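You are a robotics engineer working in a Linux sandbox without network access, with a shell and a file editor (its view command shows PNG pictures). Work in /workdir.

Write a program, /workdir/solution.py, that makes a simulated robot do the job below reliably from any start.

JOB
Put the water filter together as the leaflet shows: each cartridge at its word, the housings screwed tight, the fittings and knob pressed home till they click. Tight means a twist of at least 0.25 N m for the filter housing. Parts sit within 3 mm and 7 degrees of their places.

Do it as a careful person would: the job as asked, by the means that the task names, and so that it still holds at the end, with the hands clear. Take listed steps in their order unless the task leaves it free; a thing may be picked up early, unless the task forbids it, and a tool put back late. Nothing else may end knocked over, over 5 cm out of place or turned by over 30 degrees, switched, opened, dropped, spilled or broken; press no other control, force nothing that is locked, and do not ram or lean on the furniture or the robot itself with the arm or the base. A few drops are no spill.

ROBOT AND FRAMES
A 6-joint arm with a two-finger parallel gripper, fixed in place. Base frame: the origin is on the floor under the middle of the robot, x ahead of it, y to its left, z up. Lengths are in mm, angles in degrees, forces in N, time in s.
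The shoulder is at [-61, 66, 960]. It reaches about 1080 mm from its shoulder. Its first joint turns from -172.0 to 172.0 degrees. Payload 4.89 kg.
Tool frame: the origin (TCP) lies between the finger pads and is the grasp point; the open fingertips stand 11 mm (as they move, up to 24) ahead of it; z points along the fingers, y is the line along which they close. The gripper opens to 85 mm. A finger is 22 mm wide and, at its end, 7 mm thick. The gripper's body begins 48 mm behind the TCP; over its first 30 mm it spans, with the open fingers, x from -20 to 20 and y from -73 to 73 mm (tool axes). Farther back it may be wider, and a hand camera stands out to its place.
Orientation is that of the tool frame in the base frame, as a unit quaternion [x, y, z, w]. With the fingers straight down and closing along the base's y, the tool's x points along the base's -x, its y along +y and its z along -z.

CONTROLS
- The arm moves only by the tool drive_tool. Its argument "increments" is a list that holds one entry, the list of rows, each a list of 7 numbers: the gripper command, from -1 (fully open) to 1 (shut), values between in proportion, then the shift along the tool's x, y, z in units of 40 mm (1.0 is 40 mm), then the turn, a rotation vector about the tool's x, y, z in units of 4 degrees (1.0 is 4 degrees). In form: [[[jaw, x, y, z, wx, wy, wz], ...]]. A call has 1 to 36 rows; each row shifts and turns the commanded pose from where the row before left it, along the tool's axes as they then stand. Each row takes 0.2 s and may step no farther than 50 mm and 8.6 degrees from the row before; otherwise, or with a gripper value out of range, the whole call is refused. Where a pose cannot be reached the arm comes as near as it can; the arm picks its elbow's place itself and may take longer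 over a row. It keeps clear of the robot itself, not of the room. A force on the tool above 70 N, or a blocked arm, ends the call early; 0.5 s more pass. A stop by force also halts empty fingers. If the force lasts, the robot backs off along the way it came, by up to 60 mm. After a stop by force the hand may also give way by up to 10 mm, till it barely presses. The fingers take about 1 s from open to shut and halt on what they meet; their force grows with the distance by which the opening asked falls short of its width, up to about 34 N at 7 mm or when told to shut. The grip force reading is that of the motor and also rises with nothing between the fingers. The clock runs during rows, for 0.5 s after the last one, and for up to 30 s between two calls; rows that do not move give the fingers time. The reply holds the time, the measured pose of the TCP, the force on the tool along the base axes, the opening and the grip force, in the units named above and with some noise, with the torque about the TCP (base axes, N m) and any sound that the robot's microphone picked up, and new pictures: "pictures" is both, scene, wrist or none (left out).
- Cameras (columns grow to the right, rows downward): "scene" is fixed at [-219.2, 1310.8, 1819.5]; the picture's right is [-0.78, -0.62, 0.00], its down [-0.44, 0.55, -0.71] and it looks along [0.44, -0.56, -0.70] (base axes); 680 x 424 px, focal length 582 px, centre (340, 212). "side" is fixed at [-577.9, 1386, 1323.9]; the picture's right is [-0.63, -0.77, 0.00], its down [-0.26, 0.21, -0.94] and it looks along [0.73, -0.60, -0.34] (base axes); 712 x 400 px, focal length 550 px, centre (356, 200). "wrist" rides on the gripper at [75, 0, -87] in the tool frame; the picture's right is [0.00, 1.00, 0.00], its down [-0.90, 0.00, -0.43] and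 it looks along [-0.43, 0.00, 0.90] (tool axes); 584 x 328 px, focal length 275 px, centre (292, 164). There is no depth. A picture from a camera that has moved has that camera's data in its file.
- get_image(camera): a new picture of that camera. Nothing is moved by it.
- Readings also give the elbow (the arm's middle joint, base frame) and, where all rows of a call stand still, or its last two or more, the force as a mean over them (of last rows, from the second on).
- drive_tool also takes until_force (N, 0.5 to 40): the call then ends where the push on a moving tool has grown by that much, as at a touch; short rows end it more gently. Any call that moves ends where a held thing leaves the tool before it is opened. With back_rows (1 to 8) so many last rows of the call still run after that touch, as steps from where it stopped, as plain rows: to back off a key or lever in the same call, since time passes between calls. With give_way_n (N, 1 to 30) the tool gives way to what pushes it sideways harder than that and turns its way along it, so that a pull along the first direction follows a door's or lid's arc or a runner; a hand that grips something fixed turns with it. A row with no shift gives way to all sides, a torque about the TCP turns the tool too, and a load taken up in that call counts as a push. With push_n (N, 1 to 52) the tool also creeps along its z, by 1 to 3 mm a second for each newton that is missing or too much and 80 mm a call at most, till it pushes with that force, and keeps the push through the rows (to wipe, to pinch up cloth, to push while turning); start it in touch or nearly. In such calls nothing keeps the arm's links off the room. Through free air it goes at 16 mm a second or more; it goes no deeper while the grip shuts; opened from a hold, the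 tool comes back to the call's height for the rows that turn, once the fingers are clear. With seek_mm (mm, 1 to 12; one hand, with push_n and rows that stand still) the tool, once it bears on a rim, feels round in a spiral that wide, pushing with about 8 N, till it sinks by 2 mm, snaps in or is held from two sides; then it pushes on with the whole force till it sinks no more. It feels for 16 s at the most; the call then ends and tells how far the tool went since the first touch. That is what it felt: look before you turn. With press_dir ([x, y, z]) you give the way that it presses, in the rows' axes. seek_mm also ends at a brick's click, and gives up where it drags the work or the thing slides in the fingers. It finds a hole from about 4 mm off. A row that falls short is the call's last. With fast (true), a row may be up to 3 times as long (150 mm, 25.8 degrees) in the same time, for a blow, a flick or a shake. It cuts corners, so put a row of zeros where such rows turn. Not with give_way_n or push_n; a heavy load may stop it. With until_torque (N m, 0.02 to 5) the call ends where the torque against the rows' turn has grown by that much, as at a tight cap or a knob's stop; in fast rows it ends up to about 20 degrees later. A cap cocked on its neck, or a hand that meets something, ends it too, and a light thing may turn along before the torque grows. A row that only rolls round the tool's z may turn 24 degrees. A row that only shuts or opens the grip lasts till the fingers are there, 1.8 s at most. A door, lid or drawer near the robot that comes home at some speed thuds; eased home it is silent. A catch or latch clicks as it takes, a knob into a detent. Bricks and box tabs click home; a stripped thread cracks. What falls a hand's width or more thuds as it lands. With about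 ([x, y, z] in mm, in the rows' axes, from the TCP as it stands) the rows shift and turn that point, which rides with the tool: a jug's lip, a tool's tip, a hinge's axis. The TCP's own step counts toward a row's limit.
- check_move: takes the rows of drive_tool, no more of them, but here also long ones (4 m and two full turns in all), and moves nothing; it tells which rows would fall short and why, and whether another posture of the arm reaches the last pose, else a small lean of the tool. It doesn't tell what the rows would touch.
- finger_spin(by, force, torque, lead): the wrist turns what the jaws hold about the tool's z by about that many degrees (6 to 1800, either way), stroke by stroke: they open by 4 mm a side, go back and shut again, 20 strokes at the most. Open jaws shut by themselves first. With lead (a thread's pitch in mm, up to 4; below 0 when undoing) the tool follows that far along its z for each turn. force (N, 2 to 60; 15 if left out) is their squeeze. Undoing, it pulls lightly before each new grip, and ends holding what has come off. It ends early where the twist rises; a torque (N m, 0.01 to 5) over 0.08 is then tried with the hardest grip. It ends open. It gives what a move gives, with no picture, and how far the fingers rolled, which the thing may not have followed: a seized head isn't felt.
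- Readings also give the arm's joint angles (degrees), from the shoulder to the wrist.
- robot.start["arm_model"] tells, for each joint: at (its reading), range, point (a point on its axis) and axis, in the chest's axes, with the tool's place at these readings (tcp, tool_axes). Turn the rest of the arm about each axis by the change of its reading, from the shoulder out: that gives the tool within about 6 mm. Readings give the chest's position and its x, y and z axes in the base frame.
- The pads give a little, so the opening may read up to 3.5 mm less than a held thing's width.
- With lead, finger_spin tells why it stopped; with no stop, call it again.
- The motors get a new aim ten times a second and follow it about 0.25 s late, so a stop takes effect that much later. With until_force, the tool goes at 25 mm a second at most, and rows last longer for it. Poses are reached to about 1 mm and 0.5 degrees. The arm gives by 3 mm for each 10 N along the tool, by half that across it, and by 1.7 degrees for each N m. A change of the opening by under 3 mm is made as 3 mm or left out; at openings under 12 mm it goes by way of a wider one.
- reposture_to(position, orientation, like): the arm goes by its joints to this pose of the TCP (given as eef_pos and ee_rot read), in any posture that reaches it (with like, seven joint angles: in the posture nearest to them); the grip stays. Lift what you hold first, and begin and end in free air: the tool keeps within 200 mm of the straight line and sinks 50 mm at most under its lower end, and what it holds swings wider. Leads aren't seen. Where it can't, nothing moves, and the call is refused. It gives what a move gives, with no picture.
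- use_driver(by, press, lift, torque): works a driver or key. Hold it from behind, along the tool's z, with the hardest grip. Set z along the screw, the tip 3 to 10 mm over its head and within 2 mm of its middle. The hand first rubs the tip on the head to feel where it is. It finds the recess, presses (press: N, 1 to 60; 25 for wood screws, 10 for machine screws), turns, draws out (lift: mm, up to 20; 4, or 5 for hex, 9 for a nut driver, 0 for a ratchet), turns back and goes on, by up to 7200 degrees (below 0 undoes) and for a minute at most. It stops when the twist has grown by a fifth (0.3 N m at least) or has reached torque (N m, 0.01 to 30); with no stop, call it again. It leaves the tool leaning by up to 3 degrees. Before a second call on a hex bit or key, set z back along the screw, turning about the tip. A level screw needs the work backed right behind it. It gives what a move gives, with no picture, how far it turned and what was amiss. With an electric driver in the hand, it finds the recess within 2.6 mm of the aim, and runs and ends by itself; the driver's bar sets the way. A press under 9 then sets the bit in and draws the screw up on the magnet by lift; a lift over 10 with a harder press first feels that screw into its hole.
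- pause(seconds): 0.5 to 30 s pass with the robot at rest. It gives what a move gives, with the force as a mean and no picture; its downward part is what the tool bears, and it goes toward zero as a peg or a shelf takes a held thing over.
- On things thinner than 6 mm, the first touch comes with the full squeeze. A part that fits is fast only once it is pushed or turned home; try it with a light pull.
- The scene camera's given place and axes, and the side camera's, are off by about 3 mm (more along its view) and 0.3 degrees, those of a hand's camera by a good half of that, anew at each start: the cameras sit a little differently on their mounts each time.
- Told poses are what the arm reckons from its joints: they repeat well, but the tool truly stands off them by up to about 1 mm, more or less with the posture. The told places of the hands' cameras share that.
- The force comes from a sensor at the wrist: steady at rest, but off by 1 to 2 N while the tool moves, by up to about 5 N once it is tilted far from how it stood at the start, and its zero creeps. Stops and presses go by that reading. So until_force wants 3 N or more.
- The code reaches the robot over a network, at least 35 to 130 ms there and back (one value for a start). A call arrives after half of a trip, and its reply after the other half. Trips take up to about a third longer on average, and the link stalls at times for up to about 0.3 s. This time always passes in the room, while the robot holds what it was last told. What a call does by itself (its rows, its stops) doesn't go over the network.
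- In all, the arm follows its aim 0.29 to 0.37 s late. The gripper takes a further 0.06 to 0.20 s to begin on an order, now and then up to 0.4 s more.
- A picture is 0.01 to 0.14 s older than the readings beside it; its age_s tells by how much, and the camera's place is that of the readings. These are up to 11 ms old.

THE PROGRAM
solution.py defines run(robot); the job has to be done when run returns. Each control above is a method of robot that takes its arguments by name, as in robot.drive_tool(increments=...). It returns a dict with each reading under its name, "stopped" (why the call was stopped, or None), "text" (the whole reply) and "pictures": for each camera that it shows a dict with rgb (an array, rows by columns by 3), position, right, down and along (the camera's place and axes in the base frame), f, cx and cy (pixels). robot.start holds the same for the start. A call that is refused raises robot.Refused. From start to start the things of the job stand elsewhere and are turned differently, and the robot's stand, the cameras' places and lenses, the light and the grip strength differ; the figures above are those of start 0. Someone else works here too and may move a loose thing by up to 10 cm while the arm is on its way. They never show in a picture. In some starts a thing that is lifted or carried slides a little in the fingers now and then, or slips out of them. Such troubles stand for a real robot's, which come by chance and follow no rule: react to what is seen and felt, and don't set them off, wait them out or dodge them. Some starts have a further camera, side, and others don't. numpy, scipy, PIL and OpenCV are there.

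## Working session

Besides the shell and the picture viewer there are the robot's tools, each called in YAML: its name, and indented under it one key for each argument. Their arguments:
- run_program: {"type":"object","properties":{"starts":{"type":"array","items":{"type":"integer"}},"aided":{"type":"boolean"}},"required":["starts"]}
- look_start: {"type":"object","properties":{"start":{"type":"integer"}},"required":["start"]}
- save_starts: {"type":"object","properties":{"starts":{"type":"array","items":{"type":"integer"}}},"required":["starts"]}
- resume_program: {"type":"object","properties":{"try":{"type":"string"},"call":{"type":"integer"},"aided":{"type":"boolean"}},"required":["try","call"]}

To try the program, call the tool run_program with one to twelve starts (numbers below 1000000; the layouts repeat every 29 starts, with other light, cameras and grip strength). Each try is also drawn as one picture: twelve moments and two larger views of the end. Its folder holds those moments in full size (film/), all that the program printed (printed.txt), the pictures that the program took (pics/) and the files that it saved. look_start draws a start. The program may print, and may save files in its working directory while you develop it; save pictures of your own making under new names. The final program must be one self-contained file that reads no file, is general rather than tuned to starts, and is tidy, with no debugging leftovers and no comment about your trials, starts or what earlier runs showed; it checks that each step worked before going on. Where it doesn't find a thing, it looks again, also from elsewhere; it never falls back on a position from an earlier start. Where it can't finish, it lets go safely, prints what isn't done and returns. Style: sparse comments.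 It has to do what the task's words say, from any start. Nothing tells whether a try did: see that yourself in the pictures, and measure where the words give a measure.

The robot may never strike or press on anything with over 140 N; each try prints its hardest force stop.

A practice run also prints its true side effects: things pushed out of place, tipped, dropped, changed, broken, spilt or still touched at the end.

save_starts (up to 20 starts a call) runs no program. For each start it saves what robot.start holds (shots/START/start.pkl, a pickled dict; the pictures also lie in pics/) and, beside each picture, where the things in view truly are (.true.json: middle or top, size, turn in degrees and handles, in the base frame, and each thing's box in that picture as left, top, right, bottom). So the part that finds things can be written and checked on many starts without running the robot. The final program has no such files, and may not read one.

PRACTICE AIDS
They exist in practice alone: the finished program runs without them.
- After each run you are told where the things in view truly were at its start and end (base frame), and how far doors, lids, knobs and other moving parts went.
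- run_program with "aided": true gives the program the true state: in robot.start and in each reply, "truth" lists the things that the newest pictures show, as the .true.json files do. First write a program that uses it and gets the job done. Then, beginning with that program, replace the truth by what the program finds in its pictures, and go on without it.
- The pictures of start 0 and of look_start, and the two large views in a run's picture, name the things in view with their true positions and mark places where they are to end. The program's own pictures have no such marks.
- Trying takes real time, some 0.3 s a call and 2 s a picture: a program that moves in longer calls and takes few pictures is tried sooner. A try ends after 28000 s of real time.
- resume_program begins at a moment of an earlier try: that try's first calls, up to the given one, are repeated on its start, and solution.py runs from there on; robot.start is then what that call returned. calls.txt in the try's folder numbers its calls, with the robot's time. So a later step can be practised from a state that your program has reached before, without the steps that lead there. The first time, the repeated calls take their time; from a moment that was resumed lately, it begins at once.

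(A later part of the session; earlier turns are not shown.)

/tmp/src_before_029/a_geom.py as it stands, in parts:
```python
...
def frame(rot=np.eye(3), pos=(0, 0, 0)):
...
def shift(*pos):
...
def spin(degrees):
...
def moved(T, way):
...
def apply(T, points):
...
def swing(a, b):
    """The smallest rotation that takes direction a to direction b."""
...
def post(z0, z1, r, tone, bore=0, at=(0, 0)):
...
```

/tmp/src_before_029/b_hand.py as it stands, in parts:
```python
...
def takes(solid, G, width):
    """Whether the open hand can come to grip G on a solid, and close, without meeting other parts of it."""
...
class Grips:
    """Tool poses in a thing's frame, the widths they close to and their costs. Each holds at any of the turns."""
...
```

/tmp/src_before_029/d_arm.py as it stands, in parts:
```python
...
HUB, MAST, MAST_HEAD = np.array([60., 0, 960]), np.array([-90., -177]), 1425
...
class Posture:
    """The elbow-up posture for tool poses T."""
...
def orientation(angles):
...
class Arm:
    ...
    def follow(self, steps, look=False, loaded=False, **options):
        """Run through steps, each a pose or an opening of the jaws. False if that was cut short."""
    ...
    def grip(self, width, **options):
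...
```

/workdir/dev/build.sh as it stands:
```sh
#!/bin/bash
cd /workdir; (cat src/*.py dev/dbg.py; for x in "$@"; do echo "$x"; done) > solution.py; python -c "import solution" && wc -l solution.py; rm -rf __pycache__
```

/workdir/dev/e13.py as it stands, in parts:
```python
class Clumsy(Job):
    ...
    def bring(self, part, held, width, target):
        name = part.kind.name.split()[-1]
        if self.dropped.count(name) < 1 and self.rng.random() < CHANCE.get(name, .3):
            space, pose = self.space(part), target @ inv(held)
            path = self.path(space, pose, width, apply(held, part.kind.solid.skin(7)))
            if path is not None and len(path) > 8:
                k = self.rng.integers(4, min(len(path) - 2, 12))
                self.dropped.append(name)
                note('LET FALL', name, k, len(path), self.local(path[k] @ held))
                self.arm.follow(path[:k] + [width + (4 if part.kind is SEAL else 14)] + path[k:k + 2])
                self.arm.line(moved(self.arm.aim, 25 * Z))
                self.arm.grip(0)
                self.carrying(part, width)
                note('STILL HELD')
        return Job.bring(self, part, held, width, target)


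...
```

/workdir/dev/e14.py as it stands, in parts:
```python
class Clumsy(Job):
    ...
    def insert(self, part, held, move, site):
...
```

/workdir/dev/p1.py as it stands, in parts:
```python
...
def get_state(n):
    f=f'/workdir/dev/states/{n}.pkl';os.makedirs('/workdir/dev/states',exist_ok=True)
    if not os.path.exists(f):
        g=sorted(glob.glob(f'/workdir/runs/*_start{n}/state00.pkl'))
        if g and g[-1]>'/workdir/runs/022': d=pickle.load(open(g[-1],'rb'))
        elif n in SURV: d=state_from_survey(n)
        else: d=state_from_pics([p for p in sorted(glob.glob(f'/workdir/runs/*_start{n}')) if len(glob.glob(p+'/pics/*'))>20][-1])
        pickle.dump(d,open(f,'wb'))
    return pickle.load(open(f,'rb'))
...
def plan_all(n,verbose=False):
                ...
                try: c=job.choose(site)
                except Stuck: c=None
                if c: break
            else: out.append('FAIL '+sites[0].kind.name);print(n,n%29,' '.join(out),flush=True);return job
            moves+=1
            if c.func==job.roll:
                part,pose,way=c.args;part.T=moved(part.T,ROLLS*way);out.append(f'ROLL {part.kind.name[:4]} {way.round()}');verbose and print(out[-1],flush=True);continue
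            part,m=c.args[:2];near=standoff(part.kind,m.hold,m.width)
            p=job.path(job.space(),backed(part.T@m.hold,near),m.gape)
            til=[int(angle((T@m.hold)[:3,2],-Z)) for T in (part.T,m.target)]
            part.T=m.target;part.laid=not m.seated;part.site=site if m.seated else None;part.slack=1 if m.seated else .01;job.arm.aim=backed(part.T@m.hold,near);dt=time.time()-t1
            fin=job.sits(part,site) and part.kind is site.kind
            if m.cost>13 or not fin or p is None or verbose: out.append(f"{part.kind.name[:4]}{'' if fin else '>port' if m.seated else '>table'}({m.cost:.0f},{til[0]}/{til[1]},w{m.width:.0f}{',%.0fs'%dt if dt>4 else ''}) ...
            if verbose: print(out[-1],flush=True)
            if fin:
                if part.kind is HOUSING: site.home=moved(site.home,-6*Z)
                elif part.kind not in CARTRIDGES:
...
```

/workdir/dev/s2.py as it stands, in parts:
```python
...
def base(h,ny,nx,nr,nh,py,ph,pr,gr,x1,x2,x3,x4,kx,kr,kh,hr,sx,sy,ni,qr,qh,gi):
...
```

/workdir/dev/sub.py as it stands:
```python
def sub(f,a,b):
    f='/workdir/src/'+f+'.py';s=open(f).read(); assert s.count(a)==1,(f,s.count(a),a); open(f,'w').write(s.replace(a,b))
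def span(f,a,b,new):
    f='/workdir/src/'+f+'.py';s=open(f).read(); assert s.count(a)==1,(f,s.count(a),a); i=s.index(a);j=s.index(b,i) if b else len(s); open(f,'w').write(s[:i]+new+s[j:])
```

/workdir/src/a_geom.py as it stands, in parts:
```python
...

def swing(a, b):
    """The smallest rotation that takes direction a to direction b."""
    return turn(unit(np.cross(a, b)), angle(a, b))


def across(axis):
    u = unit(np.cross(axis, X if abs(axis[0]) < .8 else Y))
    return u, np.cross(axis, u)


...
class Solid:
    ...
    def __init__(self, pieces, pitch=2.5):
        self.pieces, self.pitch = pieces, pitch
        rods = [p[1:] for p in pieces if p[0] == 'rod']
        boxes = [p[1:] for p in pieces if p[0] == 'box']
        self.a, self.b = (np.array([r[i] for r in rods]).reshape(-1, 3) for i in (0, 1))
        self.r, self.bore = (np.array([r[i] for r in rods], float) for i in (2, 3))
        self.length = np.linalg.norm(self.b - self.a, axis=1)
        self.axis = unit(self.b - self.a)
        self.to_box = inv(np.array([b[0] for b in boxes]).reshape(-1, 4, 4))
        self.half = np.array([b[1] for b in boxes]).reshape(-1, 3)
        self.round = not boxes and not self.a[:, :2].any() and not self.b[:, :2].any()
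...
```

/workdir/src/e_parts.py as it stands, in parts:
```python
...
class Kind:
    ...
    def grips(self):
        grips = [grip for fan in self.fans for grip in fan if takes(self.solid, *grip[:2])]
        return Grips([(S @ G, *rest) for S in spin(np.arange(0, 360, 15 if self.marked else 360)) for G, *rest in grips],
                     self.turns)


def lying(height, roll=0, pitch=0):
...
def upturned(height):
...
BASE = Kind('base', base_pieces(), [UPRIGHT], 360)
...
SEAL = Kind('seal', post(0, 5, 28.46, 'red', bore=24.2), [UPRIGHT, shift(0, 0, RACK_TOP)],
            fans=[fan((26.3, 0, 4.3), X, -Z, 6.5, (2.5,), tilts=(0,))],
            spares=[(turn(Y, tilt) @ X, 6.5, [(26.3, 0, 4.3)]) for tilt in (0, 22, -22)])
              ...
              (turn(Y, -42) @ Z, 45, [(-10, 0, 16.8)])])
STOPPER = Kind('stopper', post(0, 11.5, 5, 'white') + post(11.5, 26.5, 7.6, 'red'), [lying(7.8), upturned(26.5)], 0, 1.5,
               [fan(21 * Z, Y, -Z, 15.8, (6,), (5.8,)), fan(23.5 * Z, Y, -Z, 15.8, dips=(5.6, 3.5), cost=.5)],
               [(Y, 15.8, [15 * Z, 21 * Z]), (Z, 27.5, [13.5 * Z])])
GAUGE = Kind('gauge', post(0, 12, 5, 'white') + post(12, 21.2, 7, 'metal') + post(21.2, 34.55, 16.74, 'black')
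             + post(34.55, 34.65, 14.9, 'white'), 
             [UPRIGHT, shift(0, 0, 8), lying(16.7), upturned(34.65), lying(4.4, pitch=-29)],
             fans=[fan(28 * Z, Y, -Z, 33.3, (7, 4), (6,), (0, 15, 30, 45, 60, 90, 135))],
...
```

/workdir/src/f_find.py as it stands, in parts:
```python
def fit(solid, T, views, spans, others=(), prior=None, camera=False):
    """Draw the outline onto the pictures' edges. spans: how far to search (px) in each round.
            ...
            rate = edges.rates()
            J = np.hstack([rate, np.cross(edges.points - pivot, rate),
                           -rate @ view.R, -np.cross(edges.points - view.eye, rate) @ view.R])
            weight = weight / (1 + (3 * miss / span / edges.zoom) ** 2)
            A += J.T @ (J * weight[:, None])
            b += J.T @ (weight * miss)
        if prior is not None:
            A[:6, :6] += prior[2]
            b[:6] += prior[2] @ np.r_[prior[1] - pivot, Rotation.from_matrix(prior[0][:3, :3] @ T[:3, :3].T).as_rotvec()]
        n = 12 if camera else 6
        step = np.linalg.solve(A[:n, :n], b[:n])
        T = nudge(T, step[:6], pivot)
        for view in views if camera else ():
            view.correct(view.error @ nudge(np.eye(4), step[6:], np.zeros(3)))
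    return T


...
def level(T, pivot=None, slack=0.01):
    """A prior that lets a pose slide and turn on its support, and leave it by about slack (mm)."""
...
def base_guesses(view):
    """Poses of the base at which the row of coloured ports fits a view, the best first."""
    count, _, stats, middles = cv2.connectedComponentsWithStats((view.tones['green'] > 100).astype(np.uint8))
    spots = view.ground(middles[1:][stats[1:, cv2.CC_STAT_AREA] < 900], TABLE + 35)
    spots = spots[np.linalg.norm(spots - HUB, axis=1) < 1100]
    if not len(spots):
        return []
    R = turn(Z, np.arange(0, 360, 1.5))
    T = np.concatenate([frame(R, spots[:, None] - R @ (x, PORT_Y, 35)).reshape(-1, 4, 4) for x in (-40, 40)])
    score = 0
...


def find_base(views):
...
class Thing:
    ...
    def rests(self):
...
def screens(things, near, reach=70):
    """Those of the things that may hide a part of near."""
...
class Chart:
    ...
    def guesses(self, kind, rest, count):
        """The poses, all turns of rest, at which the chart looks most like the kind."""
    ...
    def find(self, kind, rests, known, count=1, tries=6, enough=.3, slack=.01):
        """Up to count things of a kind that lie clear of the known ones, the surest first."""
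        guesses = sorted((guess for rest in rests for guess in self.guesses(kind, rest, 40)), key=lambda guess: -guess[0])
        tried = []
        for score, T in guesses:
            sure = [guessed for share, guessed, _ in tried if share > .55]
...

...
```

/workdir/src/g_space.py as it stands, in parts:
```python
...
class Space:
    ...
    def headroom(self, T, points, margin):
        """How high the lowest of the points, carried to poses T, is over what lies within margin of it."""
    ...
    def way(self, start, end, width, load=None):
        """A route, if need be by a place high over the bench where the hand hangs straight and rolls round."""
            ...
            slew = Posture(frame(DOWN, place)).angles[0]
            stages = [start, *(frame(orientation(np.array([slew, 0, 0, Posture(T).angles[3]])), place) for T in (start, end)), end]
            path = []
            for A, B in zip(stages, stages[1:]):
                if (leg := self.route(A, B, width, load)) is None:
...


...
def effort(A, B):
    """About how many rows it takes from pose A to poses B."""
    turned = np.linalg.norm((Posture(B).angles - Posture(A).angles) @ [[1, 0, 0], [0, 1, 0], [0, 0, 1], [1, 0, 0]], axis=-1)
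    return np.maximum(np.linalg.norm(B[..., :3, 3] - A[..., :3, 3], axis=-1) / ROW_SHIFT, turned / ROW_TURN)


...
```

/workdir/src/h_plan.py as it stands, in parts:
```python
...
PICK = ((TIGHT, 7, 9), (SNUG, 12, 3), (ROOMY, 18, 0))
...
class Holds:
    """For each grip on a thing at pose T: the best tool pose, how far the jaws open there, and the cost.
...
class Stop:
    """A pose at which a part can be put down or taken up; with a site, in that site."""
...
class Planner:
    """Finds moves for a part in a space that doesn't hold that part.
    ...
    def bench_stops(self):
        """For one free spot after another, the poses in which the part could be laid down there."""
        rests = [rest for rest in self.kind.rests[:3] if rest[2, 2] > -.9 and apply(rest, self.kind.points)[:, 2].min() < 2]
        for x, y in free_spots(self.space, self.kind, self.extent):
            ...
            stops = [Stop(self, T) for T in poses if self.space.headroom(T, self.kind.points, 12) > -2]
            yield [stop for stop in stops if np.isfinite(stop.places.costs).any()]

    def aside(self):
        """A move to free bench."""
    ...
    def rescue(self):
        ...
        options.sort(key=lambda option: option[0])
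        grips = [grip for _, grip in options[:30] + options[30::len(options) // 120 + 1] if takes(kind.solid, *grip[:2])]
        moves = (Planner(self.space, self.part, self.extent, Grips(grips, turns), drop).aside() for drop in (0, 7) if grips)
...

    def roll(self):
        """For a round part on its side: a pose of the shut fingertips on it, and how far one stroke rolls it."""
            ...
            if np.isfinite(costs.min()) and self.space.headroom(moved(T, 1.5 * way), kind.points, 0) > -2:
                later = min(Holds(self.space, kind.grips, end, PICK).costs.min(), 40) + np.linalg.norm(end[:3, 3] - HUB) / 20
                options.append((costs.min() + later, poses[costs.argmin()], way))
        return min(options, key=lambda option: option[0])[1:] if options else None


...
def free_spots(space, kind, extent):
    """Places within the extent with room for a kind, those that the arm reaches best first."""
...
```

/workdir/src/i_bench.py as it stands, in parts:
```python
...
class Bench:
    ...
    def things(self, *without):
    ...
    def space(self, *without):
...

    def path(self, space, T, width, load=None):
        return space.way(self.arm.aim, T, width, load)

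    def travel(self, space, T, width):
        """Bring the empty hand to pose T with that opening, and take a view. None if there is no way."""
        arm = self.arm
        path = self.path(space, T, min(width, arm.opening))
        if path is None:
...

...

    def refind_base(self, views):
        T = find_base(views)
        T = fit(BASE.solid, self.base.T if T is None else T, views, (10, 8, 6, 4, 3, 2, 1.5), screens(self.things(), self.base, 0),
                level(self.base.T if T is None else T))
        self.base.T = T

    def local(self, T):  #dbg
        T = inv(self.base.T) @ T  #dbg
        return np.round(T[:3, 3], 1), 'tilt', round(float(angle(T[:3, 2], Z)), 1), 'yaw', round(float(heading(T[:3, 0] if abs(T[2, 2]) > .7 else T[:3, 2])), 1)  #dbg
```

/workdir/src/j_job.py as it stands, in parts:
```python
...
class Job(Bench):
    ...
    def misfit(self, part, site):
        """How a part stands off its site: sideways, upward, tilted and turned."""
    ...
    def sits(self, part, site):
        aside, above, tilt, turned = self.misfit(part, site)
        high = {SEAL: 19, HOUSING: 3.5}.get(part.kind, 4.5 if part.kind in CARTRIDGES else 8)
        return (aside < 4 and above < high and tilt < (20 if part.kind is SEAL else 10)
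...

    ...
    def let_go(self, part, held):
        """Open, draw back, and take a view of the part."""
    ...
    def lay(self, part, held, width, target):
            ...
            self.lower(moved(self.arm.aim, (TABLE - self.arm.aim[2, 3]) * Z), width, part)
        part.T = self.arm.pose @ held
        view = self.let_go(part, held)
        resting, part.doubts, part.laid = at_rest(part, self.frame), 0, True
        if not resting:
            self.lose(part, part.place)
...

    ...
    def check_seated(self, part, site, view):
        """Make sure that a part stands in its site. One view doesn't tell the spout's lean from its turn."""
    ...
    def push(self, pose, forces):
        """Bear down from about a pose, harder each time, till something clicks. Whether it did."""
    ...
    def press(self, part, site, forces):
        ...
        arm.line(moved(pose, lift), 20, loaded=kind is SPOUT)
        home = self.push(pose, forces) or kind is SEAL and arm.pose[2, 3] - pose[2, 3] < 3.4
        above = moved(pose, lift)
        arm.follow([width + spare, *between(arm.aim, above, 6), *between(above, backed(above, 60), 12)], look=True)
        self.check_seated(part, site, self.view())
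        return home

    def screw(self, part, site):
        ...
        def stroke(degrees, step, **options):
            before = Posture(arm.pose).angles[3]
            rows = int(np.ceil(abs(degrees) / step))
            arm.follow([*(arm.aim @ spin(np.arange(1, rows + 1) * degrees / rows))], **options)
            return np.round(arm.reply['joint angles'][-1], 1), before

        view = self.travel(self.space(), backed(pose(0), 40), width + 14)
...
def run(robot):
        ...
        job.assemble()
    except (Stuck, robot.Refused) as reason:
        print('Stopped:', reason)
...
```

```bash
cd /workdir; cat > /tmp/ed3.py <<'E'
import sys; sys.path.insert(0,'/workdir/dev')
from sub import *
span('a_geom','def swing(a, b):','def across','')
sub('a_geom','        self.pieces, self.pitch = pieces, pitch\n','')
sub('e_parts','''        return Grips([(S @ G, *rest) for S in spin(np.arange(0, 360, 15 if self.marked else 360)) for G, *rest in grips],
                     self.turns)''','''        rounds = spin(np.arange(0, 360, 15 if self.marked else 360))
        return Grips([(S @ G, *rest) for S in rounds for G, *rest in grips], self.turns)''')
sub('e_parts','''post(11.5, 26.5, 7.6, 'red'), [lying(7.8), upturned(26.5)], 0, 1.5,''','''post(11.5, 26.5, 7.6, 'red'),
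               [lying(7.8), upturned(26.5)], 0, 1.5,''')
sub('e_parts',"14.9, 'white'), \n","14.9, 'white'),\n")
sub('f_find','''            b[:6] += prior[2] @ np.r_[prior[1] - pivot, Rotation.from_matrix(prior[0][:3, :3] @ T[:3, :3].T).as_rotvec()]
''','''            back = Rotation.from_matrix(prior[0][:3, :3] @ T[:3, :3].T).as_rotvec()
            b[:6] += prior[2] @ np.r_[prior[1] - pivot, back]
''')
sub('f_find','    count, _, stats, middles = cv2','    _, _, stats, middles = cv2')
sub('f_find','''        guesses = sorted((guess for rest in rests for guess in self.guesses(kind, rest, 40)), key=lambda guess: -guess[0])
        tried = []
        for score, T in guesses:''','''        guesses = [guess for rest in rests for guess in self.guesses(kind, rest, 40)]
        tried = []
        for score, T in sorted(guesses, key=lambda guess: -guess[0]):''')
sub('g_space','''            stages = [start, *(frame(orientation(np.array([slew, 0, 0, Posture(T).angles[3]])), place) for T in (start, end)), end]
            path = []
''','''            hanging = [frame(orientation(np.array([slew, 0, 0, Posture(T).angles[3]])), place) for T in (start, end)]
            stages, path = [start, *hanging, end], []
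''')
sub('g_space','''    turned = np.linalg.norm((Posture(B).angles - Posture(A).angles) @ [[1, 0, 0], [0, 1, 0], [0, 0, 1], [1, 0, 0]], axis=-1)
''','''    slew, pitch, yaw, roll = np.moveaxis(Posture(B).angles - Posture(A).angles, -1, 0)
    turned = np.sqrt((slew + roll) ** 2 + pitch ** 2 + yaw ** 2)
''')
span('h_plan','''        rests = [rest for rest in self.kind.rests[:3]''','''            yield [stop''','''        kind, lays = self.kind, []
        for rest in kind.rests[:3]:
            if rest[2, 2] > -.9 and apply(rest, kind.points)[:, 2].min() < 2:
                turns = spin(np.arange(0, 360 if abs(rest[2, 2]) < .9 or kind.repeat else 1, 45))
                lays += [*(turns @ moved(rest, -apply(rest, kind.middle) * [1, 1, 0]))]
        for x, y in free_spots(self.space, kind, self.extent):
            poses = self.space.bench @ shift(x, y, 0) @ np.array(lays)
            stops = [Stop(self, T) for T in poses if self.space.headroom(T, kind.points, 12) > -2]
''')
span('h_plan','''        grips = [grip for _, grip in options[:30]''','''    def roll''','''        options = options[:30] + options[30::len(options) // 120 + 1]
        grips = [grip for _, grip in options if takes(kind.solid, *grip[:2])]
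        for drop in (0, 7) if grips else ():
            if move := Planner(self.space, self.part, self.extent, Grips(grips, turns), drop).aside():
                return move
        return None

''')
sub('h_plan','''                later = min(Holds(self.space, kind.grips, end, PICK).costs.min(), 40) + np.linalg.norm(end[:3, 3] - HUB) / 20
''','''                later = min(Holds(self.space, kind.grips, end, PICK).costs.min(), 40)
                later += np.linalg.norm(end[:3, 3] - HUB) / 20
''')
span('i_bench','''    def refind_base(self, views):''','''
    def local''','''    def refind_base(self, views):
        T = find_base(views)
        T = self.base.T if T is None else T
        others = screens(self.things(), self.base, 0)
        self.base.T = fit(BASE.solid, T, views, (10, 8, 6, 4, 3, 2, 1.5), others, level(T))
''')
sub('j_job','''            before = Posture(arm.pose).angles[3]
            rows = int(np.ceil(abs(degrees) / step))
            arm.follow([*(arm.aim @ spin(np.arange(1, rows + 1) * degrees / rows))], **options)
            return np.round(arm.reply['joint angles'][-1], 1), before
''','''            rows = max(int(np.ceil(abs(degrees) / step)), 1)
            arm.follow([*(arm.aim @ spin(np.arange(1, rows + 1) * degrees / rows))], **options)
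''')
sub('j_job','''        aside, above, tilt, turned = self.misfit(part, site)
        return above < 3''','''        _, above, tilt, turned = self.misfit(part, site)
        return above < 3''')
sub('j_job','''        home = self.push(pose, forces) or kind is SEAL''','''        felt = self.push(pose, forces) or kind is SEAL''')
sub('j_job','''        self.check_seated(part, site, self.view())
        return home
''','''        self.check_seated(part, site, self.view())
        return felt
''')
sub('j_job','''        part.T = self.arm.pose @ held
        view = self.let_go(part, held)
''','''        part.T = self.arm.pose @ held
        part.T = moved(part.T, (target[2, 3] - part.T[2, 3]) * Z * bool(view))
        view = self.let_go(part, held)
''')
sub('j_job','except (Stuck, robot.Refused) as reason:','except (Stuck, robot.Refused, ValueError) as reason:')
sub('i_bench','''    def path(self, space, T, width, load=None):
        return space.way(self.arm.aim, T, width, load)

''','')
sub('i_bench','path = self.path(space, T, min(width, arm.opening))','path = space.way(arm.aim, T, min(width, arm.opening))')
sub('j_job','path = self.path(space, pose, width, apply(','path = space.way(self.arm.aim, pose, width, apply(')
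E
python /tmp/ed3.py; sed -i 's/self.path(space, pose, width/space.way(self.arm.aim, pose, width/' dev/e13.py; sed -i 's/p=job.path(job.space(),/p=job.space().way(job.arm.aim,/' dev/p1.py; dev/final.sh; cd dev; OMP_NUM_THREADS=1 python p1.py "[50,56]"; cd ..; dev/build.sh
```

```text
unused def __len__
undefined set()
2422 solution.py
50 21 ROLL hous [-11.   3.   0.] hous>table(19,28/14,w56) hous>table(11,4/0,w56) hous>table(12,14/0,w56) link>table(9,0/0,w11) stop>table(6,0/0,w28) elbo>port(17,37/52,w33) spou>table(3,25/25,w16) spou>table(23,10/10,w9) | 25 moves 24s
56 27 spou>table(10,33/10,w9) hous>table(9,0/0,w56) elbo>table(22,0/0,w33) elbo>port(16,38/51,w33) spou>port(13,34/59,w9) | 21 moves 16s
2495 solution.py
```

run_program:
  starts: [293,304,306,307,308,311,315,317]

```text
start 293: the program ran to its end; ended at 909 s after 340 calls; force stops 0; side effects: none; picture: runs/030_start293/film.png
truly, at the start (base frame, mm): filter base middle [469.0, -458.0, 767.0], turned -179.0 degrees; housing seal middle [565.0, -318.0, 755.0], turned 175.0 degrees; silt cartridge middle [545.0, -589.0, 783.0], turned -106.0 degrees; housing seal middle [478.0, -311.0, 755.0], turned 175.0 degrees; carbon cartridge middle [659.0, -353.0, 783.0], turned -69.0 degrees; housing seal middle [390.0, -304.0, 755.0], turned 175.0 degrees; mineral cartridge middle [669.0, -437.0, 783.0], turned 9.0 degrees; link tube middle [104.0, -305.0, 763.0], turned -150.0 degrees; link tube middle [81.0, -410.0, 763.0], turned 119.0 degrees; filter housing middle [762.0, -355.0, 768.0], turned -170.0 degrees; filter housing middle [775.0, -476.0, 768.0], turned -109.0 degrees; filter housing middle [754.0, -672.0, 768.0], turned 141.0 degrees; inlet elbow middle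 [218.0, -373.0, 748.0], turned 29.0 degrees; drain stopper middle [427.0, -618.0, 748.0], turned -35.0 degrees; pressure gauge middle [297.0, -335.0, 758.0], turned -38.0 degrees; filter spout middle [84.0, -534.0, 749.0], turned 52.0 degrees
truly, at the end (base frame, mm): filter base middle [469.0, -457.0, 767.0], turned -179.0 degrees; housing seal middle [556.0, -489.0, 771.0], turned 117.0 degrees; silt cartridge middle [556.0, -488.0, 811.0], turned -76.0 degrees; housing seal middle [470.0, -489.0, 771.0], turned 147.0 degrees; carbon cartridge middle [470.0, -490.0, 811.0], turned -114.0 degrees; housing seal middle [384.0, -491.0, 771.0], turned -170.0 degrees; mineral cartridge middle [384.0, -490.0, 811.0], turned -36.0 degrees; link tube middle [524.0, -415.0, 791.0], turned 1.0 degrees; link tube middle [415.0, -416.0, 791.0], turned -179.0 degrees; filter housing middle [556.0, -488.0, 823.0], turned 71.0 degrees; filter housing middle [470.0, -489.0, 823.0], turned 86.0 degrees; filter housing middle [384.0, -491.0, 823.0], turned -131.0 degrees; inlet elbow middle [607.0, -414.0, 787.0], turned -178.0 degrees; drain stopper middle [569.0, -414.0, 782.0], turned 21.0 degrees; pressure gauge middle [469.0, -415.0, 786.0], turned -179.0 degrees; filter spout middle [338.0, -398.0, 832.0], turned -179.0 degrees
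The water filter is assembled.

start 304: the program ran to its end; ended at 1002 s after 372 calls; force stops 0; side effects: none; picture: runs/030_start304/film.png
truly, at the start (base frame, mm): filter base middle [528.0, -552.0, 767.0], turned -180.0 degrees; housing seal middle [614.0, -411.0, 755.0], turned -176.0 degrees; silt cartridge middle [732.0, -697.0, 783.0], turned -94.0 degrees; housing seal middle [526.0, -417.0, 755.0], turned -176.0 degrees; carbon cartridge middle [707.0, -429.0, 783.0], turned 167.0 degrees; housing seal middle [439.0, -424.0, 755.0], turned -176.0 degrees; mineral cartridge middle [747.0, -586.0, 783.0], turned -8.0 degrees; link tube middle [321.0, -703.0, 763.0], turned 45.0 degrees; link tube middle [268.0, -870.0, 763.0], turned -90.0 degrees; filter housing middle [802.0, -441.0, 768.0], turned -35.0 degrees; filter housing middle [858.0, -593.0, 768.0], turned -34.0 degrees; filter housing middle [836.0, -696.0, 768.0], turned -159.0 degrees; inlet elbow middle [121.0, -638.0, 748.0], turned 80.0 degrees; drain stopper middle [206.0, -725.0, 748.0], turned 142.0 degrees; pressure gauge middle [410.0, -664.0, 758.0], turned -14.0 degrees; filter spout middle [245.0, -432.0, 749.0], turned 4.0 degrees
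truly, at the end (base frame, mm): filter base middle [527.0, -551.0, 767.0], turned -180.0 degrees; housing seal middle [613.0, -583.0, 771.0], turned -177.0 degrees; silt cartridge middle [612.0, -583.0, 811.0], turned -109.0 degrees; housing seal middle [527.0, -583.0, 771.0], turned 154.0 degrees; carbon cartridge middle [527.0, -584.0, 811.0], turned 137.0 degrees; housing seal middle [441.0, -583.0, 771.0], turned 174.0 degrees; mineral cartridge middle [441.0, -583.0, 811.0], turned -53.0 degrees; link tube middle [581.0, -509.0, 791.0], turned 0.0 degrees; link tube middle [472.0, -509.0, 791.0], turned -180.0 degrees; filter housing middle [613.0, -583.0, 823.0], turned -171.0 degrees; filter housing middle [441.0, -583.0, 823.0], turned -127.0 degrees; filter housing middle [527.0, -583.0, 823.0], turned 140.0 degrees; inlet elbow middle [650.0, -504.0, 788.0], turned -41.0 degrees; drain stopper middle [627.0, -509.0, 782.0], turned 88.0 degrees; pressure gauge middle [410.0, -664.0, 758.0], turned -14.0 degrees; filter spout middle [245.0, -432.0, 749.0], turned 4.0 degrees
Stopped: no elbow was found
Not done: elbow, gauge, knob, spout

start 306: the program ran to its end; ended at 812 s after 293 calls; force stops 0; side effects: none; picture: runs/030_start306/film.png
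truly, at the start (base frame, mm): filter base middle [547.0, -457.0, 767.0], turned 180.0 degrees; housing seal middle [625.0, -329.0, 755.0], turned -177.0 degrees; silt cartridge middle [612.0, -595.0, 783.0], turned 106.0 degrees; housing seal middle [537.0, -334.0, 755.0], turned -177.0 degrees; carbon cartridge middle [765.0, -355.0, 783.0], turned 104.0 degrees; housing seal middle [449.0, -338.0, 755.0], turned -177.0 degrees; mineral cartridge middle [751.0, -483.0, 783.0], turned -70.0 degrees; link tube middle [263.0, -307.0, 763.0], turned 26.0 degrees; link tube middle [205.0, -383.0, 763.0], turned 38.0 degrees; filter housing middle [852.0, -325.0, 789.0], turned -165.0 degrees; filter housing middle [856.0, -500.0, 768.0], turned 116.0 degrees; filter housing middle [851.0, -659.0, 768.0], turned -147.0 degrees; inlet elbow middle [260.0, -649.0, 748.0], turned -23.0 degrees; drain stopper middle [515.0, -636.0, 748.0], turned -146.0 degrees; pressure gauge middle [442.0, -574.0, 758.0], turned -143.0 degrees; filter spout middle [186.0, -521.0, 749.0], turned 62.0 degrees
truly, at the end (base frame, mm): filter base middle [548.0, -458.0, 767.0], turned -180.0 degrees; housing seal middle [633.0, -490.0, 771.0], turned -173.0 degrees; silt cartridge middle [634.0, -490.0, 811.0], turned 92.0 degrees; housing seal middle [548.0, -490.0, 771.0], turned 168.0 degrees; carbon cartridge middle [548.0, -489.0, 811.0], turned 74.0 degrees; housing seal middle [462.0, -490.0, 771.0], turned 173.0 degrees; mineral cartridge middle [462.0, -490.0, 811.0], turned -85.0 degrees; link tube middle [602.0, -416.0, 791.0], turned 0.0 degrees; link tube middle [494.0, -416.0, 791.0], turned 0.0 degrees; filter housing middle [634.0, -489.0, 823.0], turned -171.0 degrees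; filter housing middle [548.0, -490.0, 823.0], turned 128.0 degrees; filter housing middle [462.0, -490.0, 823.0], turned -68.0 degrees; inlet elbow middle [686.0, -415.0, 787.0], turned -179.0 degrees; drain stopper middle [648.0, -415.0, 782.0], turned 104.0 degrees; pressure gauge middle [442.0, -574.0, 758.0], turned -143.0 degrees; filter spout middle [186.0, -521.0, 749.0], turned 62.0 degrees
Stopped: the gauge did not go home
Not done: gauge, knob, spout

start 307: the program ran to its end; ended at 969 s after 363 calls; force stops 0; side effects: none; picture: runs/030_start307/film.png
truly, at the start (base frame, mm): filter base middle [441.0, 504.0, 767.0], turned -88.0 degrees; housing seal middle [300.0, 634.0, 755.0], turned -100.0 degrees; silt cartridge middle [519.0, 704.0, 783.0], turned 2.0 degrees; housing seal middle [284.0, 547.0, 755.0], turned -100.0 degrees; carbon cartridge middle [325.0, 716.0, 783.0], turned -7.0 degrees; housing seal middle [268.0, 461.0, 755.0], turned -100.0 degrees; mineral cartridge middle [387.0, 719.0, 783.0], turned 16.0 degrees; link tube middle [527.0, 126.0, 763.0], turned -76.0 degrees; link tube middle [559.0, 336.0, 763.0], turned -178.0 degrees; filter housing middle [314.0, 798.0, 789.0], turned -79.0 degrees; filter housing middle [412.0, 810.0, 789.0], turned -89.0 degrees; filter housing middle [580.0, 871.0, 768.0], turned -27.0 degrees; inlet elbow middle [305.0, 161.0, 748.0], turned -62.0 degrees; drain stopper middle [550.0, 429.0, 748.0], turned 59.0 degrees; pressure gauge middle [567.0, 486.0, 758.0], turned -91.0 degrees; filter spout middle [269.0, 316.0, 756.0], turned -108.0 degrees
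truly, at the end (base frame, mm): filter base middle [442.0, 505.0, 767.0], turned -89.0 degrees; housing seal middle [472.0, 591.0, 771.0], turned -114.0 degrees; silt cartridge middle [472.0, 592.0, 811.0], turned 31.0 degrees; housing seal middle [474.0, 505.0, 771.0], turned -89.0 degrees; carbon cartridge middle [474.0, 506.0, 811.0], turned -25.0 degrees; housing seal middle [475.0, 419.0, 771.0], turned -89.0 degrees; mineral cartridge middle [476.0, 420.0, 811.0], turned 15.0 degrees; link tube middle [401.0, 450.0, 791.0], turned 92.0 degrees; link tube middle [399.0, 559.0, 791.0], turned 91.0 degrees; filter housing middle [472.0, 592.0, 823.0], turned -70.0 degrees; filter housing middle [474.0, 506.0, 823.0], turned -96.0 degrees; filter housing middle [476.0, 420.0, 823.0], turned -15.0 degrees; inlet elbow middle [396.0, 643.0, 787.0], turned -86.0 degrees; drain stopper middle [397.0, 604.0, 782.0], turned -167.0 degrees; pressure gauge middle [400.0, 504.0, 786.0], turned -89.0 degrees; filter spout middle [385.0, 368.0, 832.0], turned -76.0 degrees
Stopped: the spout did not go home
Not done: spout

start 308: the program ran to its end; ended at 828 s after 296 calls; force stops 0; side effects: none; picture: runs/030_start308/film.png
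truly, at the start (base frame, mm): filter base middle [493.0, -471.0, 767.0], turned 178.0 degrees; housing seal middle [627.0, -303.0, 755.0], turned -174.0 degrees; silt cartridge middle [676.0, -607.0, 783.0], turned -27.0 degrees; housing seal middle [539.0, -312.0, 755.0], turned -174.0 degrees; carbon cartridge middle [691.0, -423.0, 783.0], turned -129.0 degrees; housing seal middle [452.0, -321.0, 755.0], turned -174.0 degrees; mineral cartridge middle [713.0, -526.0, 783.0], turned 43.0 degrees; link tube middle [291.0, -289.0, 763.0], turned -108.0 degrees; link tube middle [229.0, -679.0, 763.0], turned 46.0 degrees; filter housing middle [774.0, -372.0, 789.0], turned -151.0 degrees; filter housing middle [818.0, -478.0, 789.0], turned -170.0 degrees; filter housing middle [779.0, -681.0, 789.0], turned -152.0 degrees; inlet elbow middle [603.0, -587.0, 748.0], turned -62.0 degrees; drain stopper middle [519.0, -616.0, 748.0], turned 110.0 degrees; pressure gauge middle [181.0, -379.0, 758.0], turned 16.0 degrees; filter spout middle [424.0, -606.0, 749.0], turned 122.0 degrees
truly, at the end (base frame, mm): filter base middle [493.0, -471.0, 767.0], turned 178.0 degrees; housing seal middle [406.0, -499.0, 771.0], turned -178.0 degrees; silt cartridge middle [579.0, -506.0, 811.0], turned 3.0 degrees; housing seal middle [578.0, -506.0, 771.0], turned 172.0 degrees; carbon cartridge middle [492.0, -502.0, 811.0], turned -129.0 degrees; housing seal middle [492.0, -503.0, 771.0], turned -143.0 degrees; mineral cartridge middle [406.0, -499.0, 811.0], turned 58.0 degrees; link tube middle [548.0, -430.0, 791.0], turned 178.0 degrees; link tube middle [442.0, -427.0, 791.0], turned -2.0 degrees; filter housing middle [492.0, -503.0, 823.0], turned -157.0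 degrees; filter housing middle [578.0, -506.0, 823.0], turned 169.0 degrees; filter housing middle [406.0, -499.0, 823.0], turned -175.0 degrees; inlet elbow middle [633.0, -434.0, 787.0], turned 177.0 degrees; drain stopper middle [595.0, -432.0, 782.0], turned -16.0 degrees; pressure gauge middle [495.0, -429.0, 786.0], turned 179.0 degrees; filter spout middle [365.0, -405.0, 832.0], turned 178.0 degrees
The water filter is assembled.

start 311: the program ran to its end; ended at 1094 s after 415 calls; force stops 0; side effects: none; picture: runs/030_start311/film.png
truly, at the start (base frame, mm): filter base middle [560.0, -527.0, 767.0], turned -180.0 degrees; housing seal middle [648.0, -383.0, 755.0], turned -180.0 degrees; silt cartridge middle [766.0, -656.0, 783.0], turned -87.0 degrees; housing seal middle [560.0, -383.0, 755.0], turned -180.0 degrees; carbon cartridge middle [749.0, -475.0, 783.0], turned 15.0 degrees; housing seal middle [472.0, -383.0, 755.0], turned -180.0 degrees; mineral cartridge middle [757.0, -555.0, 783.0], turned 166.0 degrees; link tube middle [337.0, -651.0, 763.0], turned 32.0 degrees; link tube middle [226.0, -508.0, 763.0], turned 80.0 degrees; filter housing middle [844.0, -409.0, 768.0], turned -165.0 degrees; filter housing middle [840.0, -563.0, 768.0], turned -172.0 degrees; filter housing middle [870.0, -688.0, 768.0], turned 73.0 degrees; inlet elbow middle [302.0, -338.0, 748.0], turned -10.0 degrees; drain stopper middle [233.0, -553.0, 748.0], turned -91.0 degrees; pressure gauge middle [452.0, -651.0, 758.0], turned 137.0 degrees; filter spout middle [383.0, -324.0, 744.0], turned 86.0 degrees
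truly, at the end (base frame, mm): filter base middle [557.0, -528.0, 767.0], turned 180.0 degrees; housing seal middle [643.0, -560.0, 771.0], turned 117.0 degrees; silt cartridge middle [643.0, -560.0, 811.0], turned -100.0 degrees; housing seal middle [557.0, -560.0, 771.0], turned -167.0 degrees; carbon cartridge middle [557.0, -560.0, 811.0], turned -30.0 degrees; housing seal middle [471.0, -559.0, 771.0], turned -149.0 degrees; mineral cartridge middle [471.0, -559.0, 811.0], turned 135.0 degrees; link tube middle [611.0, -486.0, 791.0], turned 179.0 degrees; link tube middle [504.0, -485.0, 791.0], turned 0.0 degrees; filter housing middle [471.0, -559.0, 823.0], turned 125.0 degrees; filter housing middle [643.0, -561.0, 823.0], turned 118.0 degrees; filter housing middle [557.0, -560.0, 823.0], turned 19.0 degrees; inlet elbow middle [696.0, -487.0, 787.0], turned -178.0 degrees; drain stopper middle [657.0, -487.0, 782.0], turned -56.0 degrees; pressure gauge middle [557.0, -486.0, 786.0], turned 179.0 degrees; filter spout middle [383.0, -324.0, 744.0], turned 86.0 degrees
Stopped: the spout lies where it cannot be gripped
Not done: spout

start 315: the program ran to its end; ended at 1076 s after 404 calls; force stops 0; side effects: none; picture: runs/030_start315/film.png
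truly, at the start (base frame, mm): filter base middle [512.0, -569.0, 767.0], turned -176.0 degrees; housing seal middle [602.0, -435.0, 755.0], turned 175.0 degrees; silt cartridge middle [640.0, -714.0, 783.0], turned -10.0 degrees; housing seal middle [514.0, -427.0, 755.0], turned 175.0 degrees; carbon cartridge middle [713.0, -437.0, 783.0], turned -160.0 degrees; housing seal middle [427.0, -419.0, 755.0], turned 175.0 degrees; mineral cartridge middle [717.0, -690.0, 783.0], turned -88.0 degrees; link tube middle [162.0, -636.0, 747.0], turned -21.0 degrees; link tube middle [360.0, -385.0, 763.0], turned 97.0 degrees; filter housing middle [816.0, -484.0, 768.0], turned 46.0 degrees; filter housing middle [734.0, -606.0, 768.0], turned -167.0 degrees; filter housing middle [809.0, -729.0, 768.0], turned -57.0 degrees; inlet elbow middle [196.0, -724.0, 748.0], turned -126.0 degrees; drain stopper middle [127.0, -538.0, 748.0], turned 93.0 degrees; pressure gauge middle [181.0, -431.0, 758.0], turned -89.0 degrees; filter spout middle [359.0, -743.0, 749.0], turned 115.0 degrees
truly, at the end (base frame, mm): filter base middle [511.0, -568.0, 767.0], turned -176.0 degrees; housing seal middle [599.0, -595.0, 771.0], turned 162.0 degrees; silt cartridge middle [599.0, -595.0, 811.0], turned 20.0 degrees; housing seal middle [513.0, -600.0, 771.0], turned -170.0 degrees; carbon cartridge middle [514.0, -600.0, 811.0], turned -144.0 degrees; housing seal middle [428.0, -607.0, 771.0], turned -153.0 degrees; mineral cartridge middle [427.0, -606.0, 811.0], turned -88.0 degrees; link tube middle [455.0, -530.0, 791.0], turned 4.0 degrees; link tube middle [562.0, -523.0, 791.0], turned 4.0 degrees; filter housing middle [599.0, -595.0, 823.0], turned 88.0 degrees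; filter housing middle [513.0, -600.0, 823.0], turned 97.0 degrees; filter housing middle [427.0, -606.0, 823.0], turned -140.0 degrees; inlet elbow middle [646.0, -517.0, 787.0], turned -175.0 degrees; drain stopper middle [608.0, -520.0, 782.0], turned 93.0 degrees; pressure gauge middle [508.0, -527.0, 786.0], turned -175.0 degrees; filter spout middle [376.0, -517.0, 832.0], turned -175.0 degrees
The water filter is assembled.

start 317: the program ran to its end; ended at 998 s after 384 calls; force stops 0; side effects: none; picture: runs/030_start317/film.png
truly, at the start (base frame, mm): filter base middle [520.0, -474.0, 767.0], turned 179.0 degrees; housing seal middle [608.0, -335.0, 755.0], turned -178.0 degrees; silt cartridge middle [581.0, -634.0, 783.0], turned -27.0 degrees; housing seal middle [520.0, -338.0, 755.0], turned -178.0 degrees; carbon cartridge middle [705.0, -345.0, 783.0], turned 169.0 degrees; housing seal middle [432.0, -342.0, 755.0], turned -178.0 degrees; mineral cartridge middle [714.0, -469.0, 783.0], turned 62.0 degrees; link tube middle [388.0, -601.0, 763.0], turned -114.0 degrees; link tube middle [328.0, -626.0, 763.0], turned -167.0 degrees; filter housing middle [815.0, -393.0, 768.0], turned 141.0 degrees; filter housing middle [788.0, -500.0, 789.0], turned -178.0 degrees; filter housing middle [735.0, -621.0, 768.0], turned 11.0 degrees; inlet elbow middle [221.0, -658.0, 748.0], turned 19.0 degrees; drain stopper middle [115.0, -356.0, 748.0], turned 105.0 degrees; pressure gauge middle [294.0, -332.0, 758.0], turned -135.0 degrees; filter spout middle [369.0, -461.0, 768.0], turned 13.0 degrees
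truly, at the end (base frame, mm): filter base middle [519.0, -473.0, 767.0], turned 179.0 degrees; housing seal middle [604.0, -507.0, 771.0], turned 154.0 degrees; silt cartridge middle [604.0, -506.0, 811.0], turned -43.0 degrees; housing seal middle [519.0, -505.0, 771.0], turned -153.0 degrees; carbon cartridge middle [518.0, -505.0, 811.0], turned 154.0 degrees; housing seal middle [433.0, -504.0, 771.0], turned 180.0 degrees; mineral cartridge middle [432.0, -504.0, 811.0], turned 62.0 degrees; link tube middle [573.0, -432.0, 791.0], turned 180.0 degrees; link tube middle [465.0, -431.0, 791.0], turned 180.0 degrees; filter housing middle [432.0, -504.0, 823.0], turned 122.0 degrees; filter housing middle [604.0, -506.0, 823.0], turned 175.0 degrees; filter housing middle [518.0, -505.0, 823.0], turned 113.0 degrees; inlet elbow middle [658.0, -433.0, 787.0], turned 178.0 degrees; drain stopper middle [619.0, -432.0, 782.0], turned 90.0 degrees; pressure gauge middle [519.0, -431.0, 786.0], turned 180.0 degrees; filter spout middle [389.0, -411.0, 832.0], turned 179.0 degrees
The water filter is assembled.
```

```bash
cd /workdir; ls; wc -l src/*.py; cat dev/sg.sh
```

```text
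dev
pics
runs
shots
solution.py
src
start0
   216 src/a_geom.py
   103 src/b_hand.py
   257 src/c_view.py
   142 src/d_arm.py
   145 src/e_parts.py
   330 src/f_find.py
   203 src/g_space.py
   214 src/h_plan.py
   270 src/i_bench.py
   583 src/j_job.py
  2463 total
#!/bin/bash
# short log with view numbers: sg.sh run start [from-pattern]
f=/workdir/runs/$1_start$2/log.txt
awk '/^view/{v=$2;next} {print v": "$0}' $f | sed -n "/${3:-.}/,\$p" | grep -v ": \(checkpoint\|base\|load\|held\|insert\|bring\|in \|feel\|stroke\|stopped${X:+\\|$X}\)" | sed -e 's/stopped in row \([0-9]*\): the force on the tool changed by as much as was asked; the commanded pose now lies on the row.s line, as far along as the tool got/F@\1/' -e "s/array(//g; s/'//g; s/  */ /g; s/\[ /[/g; s/\.[0-9]*\([],]\)/\1/g; s/, tilt,/ t/g; s/, yaw,/ y/g; s/ cartridge//" | cut -c1-${W:-130}
```

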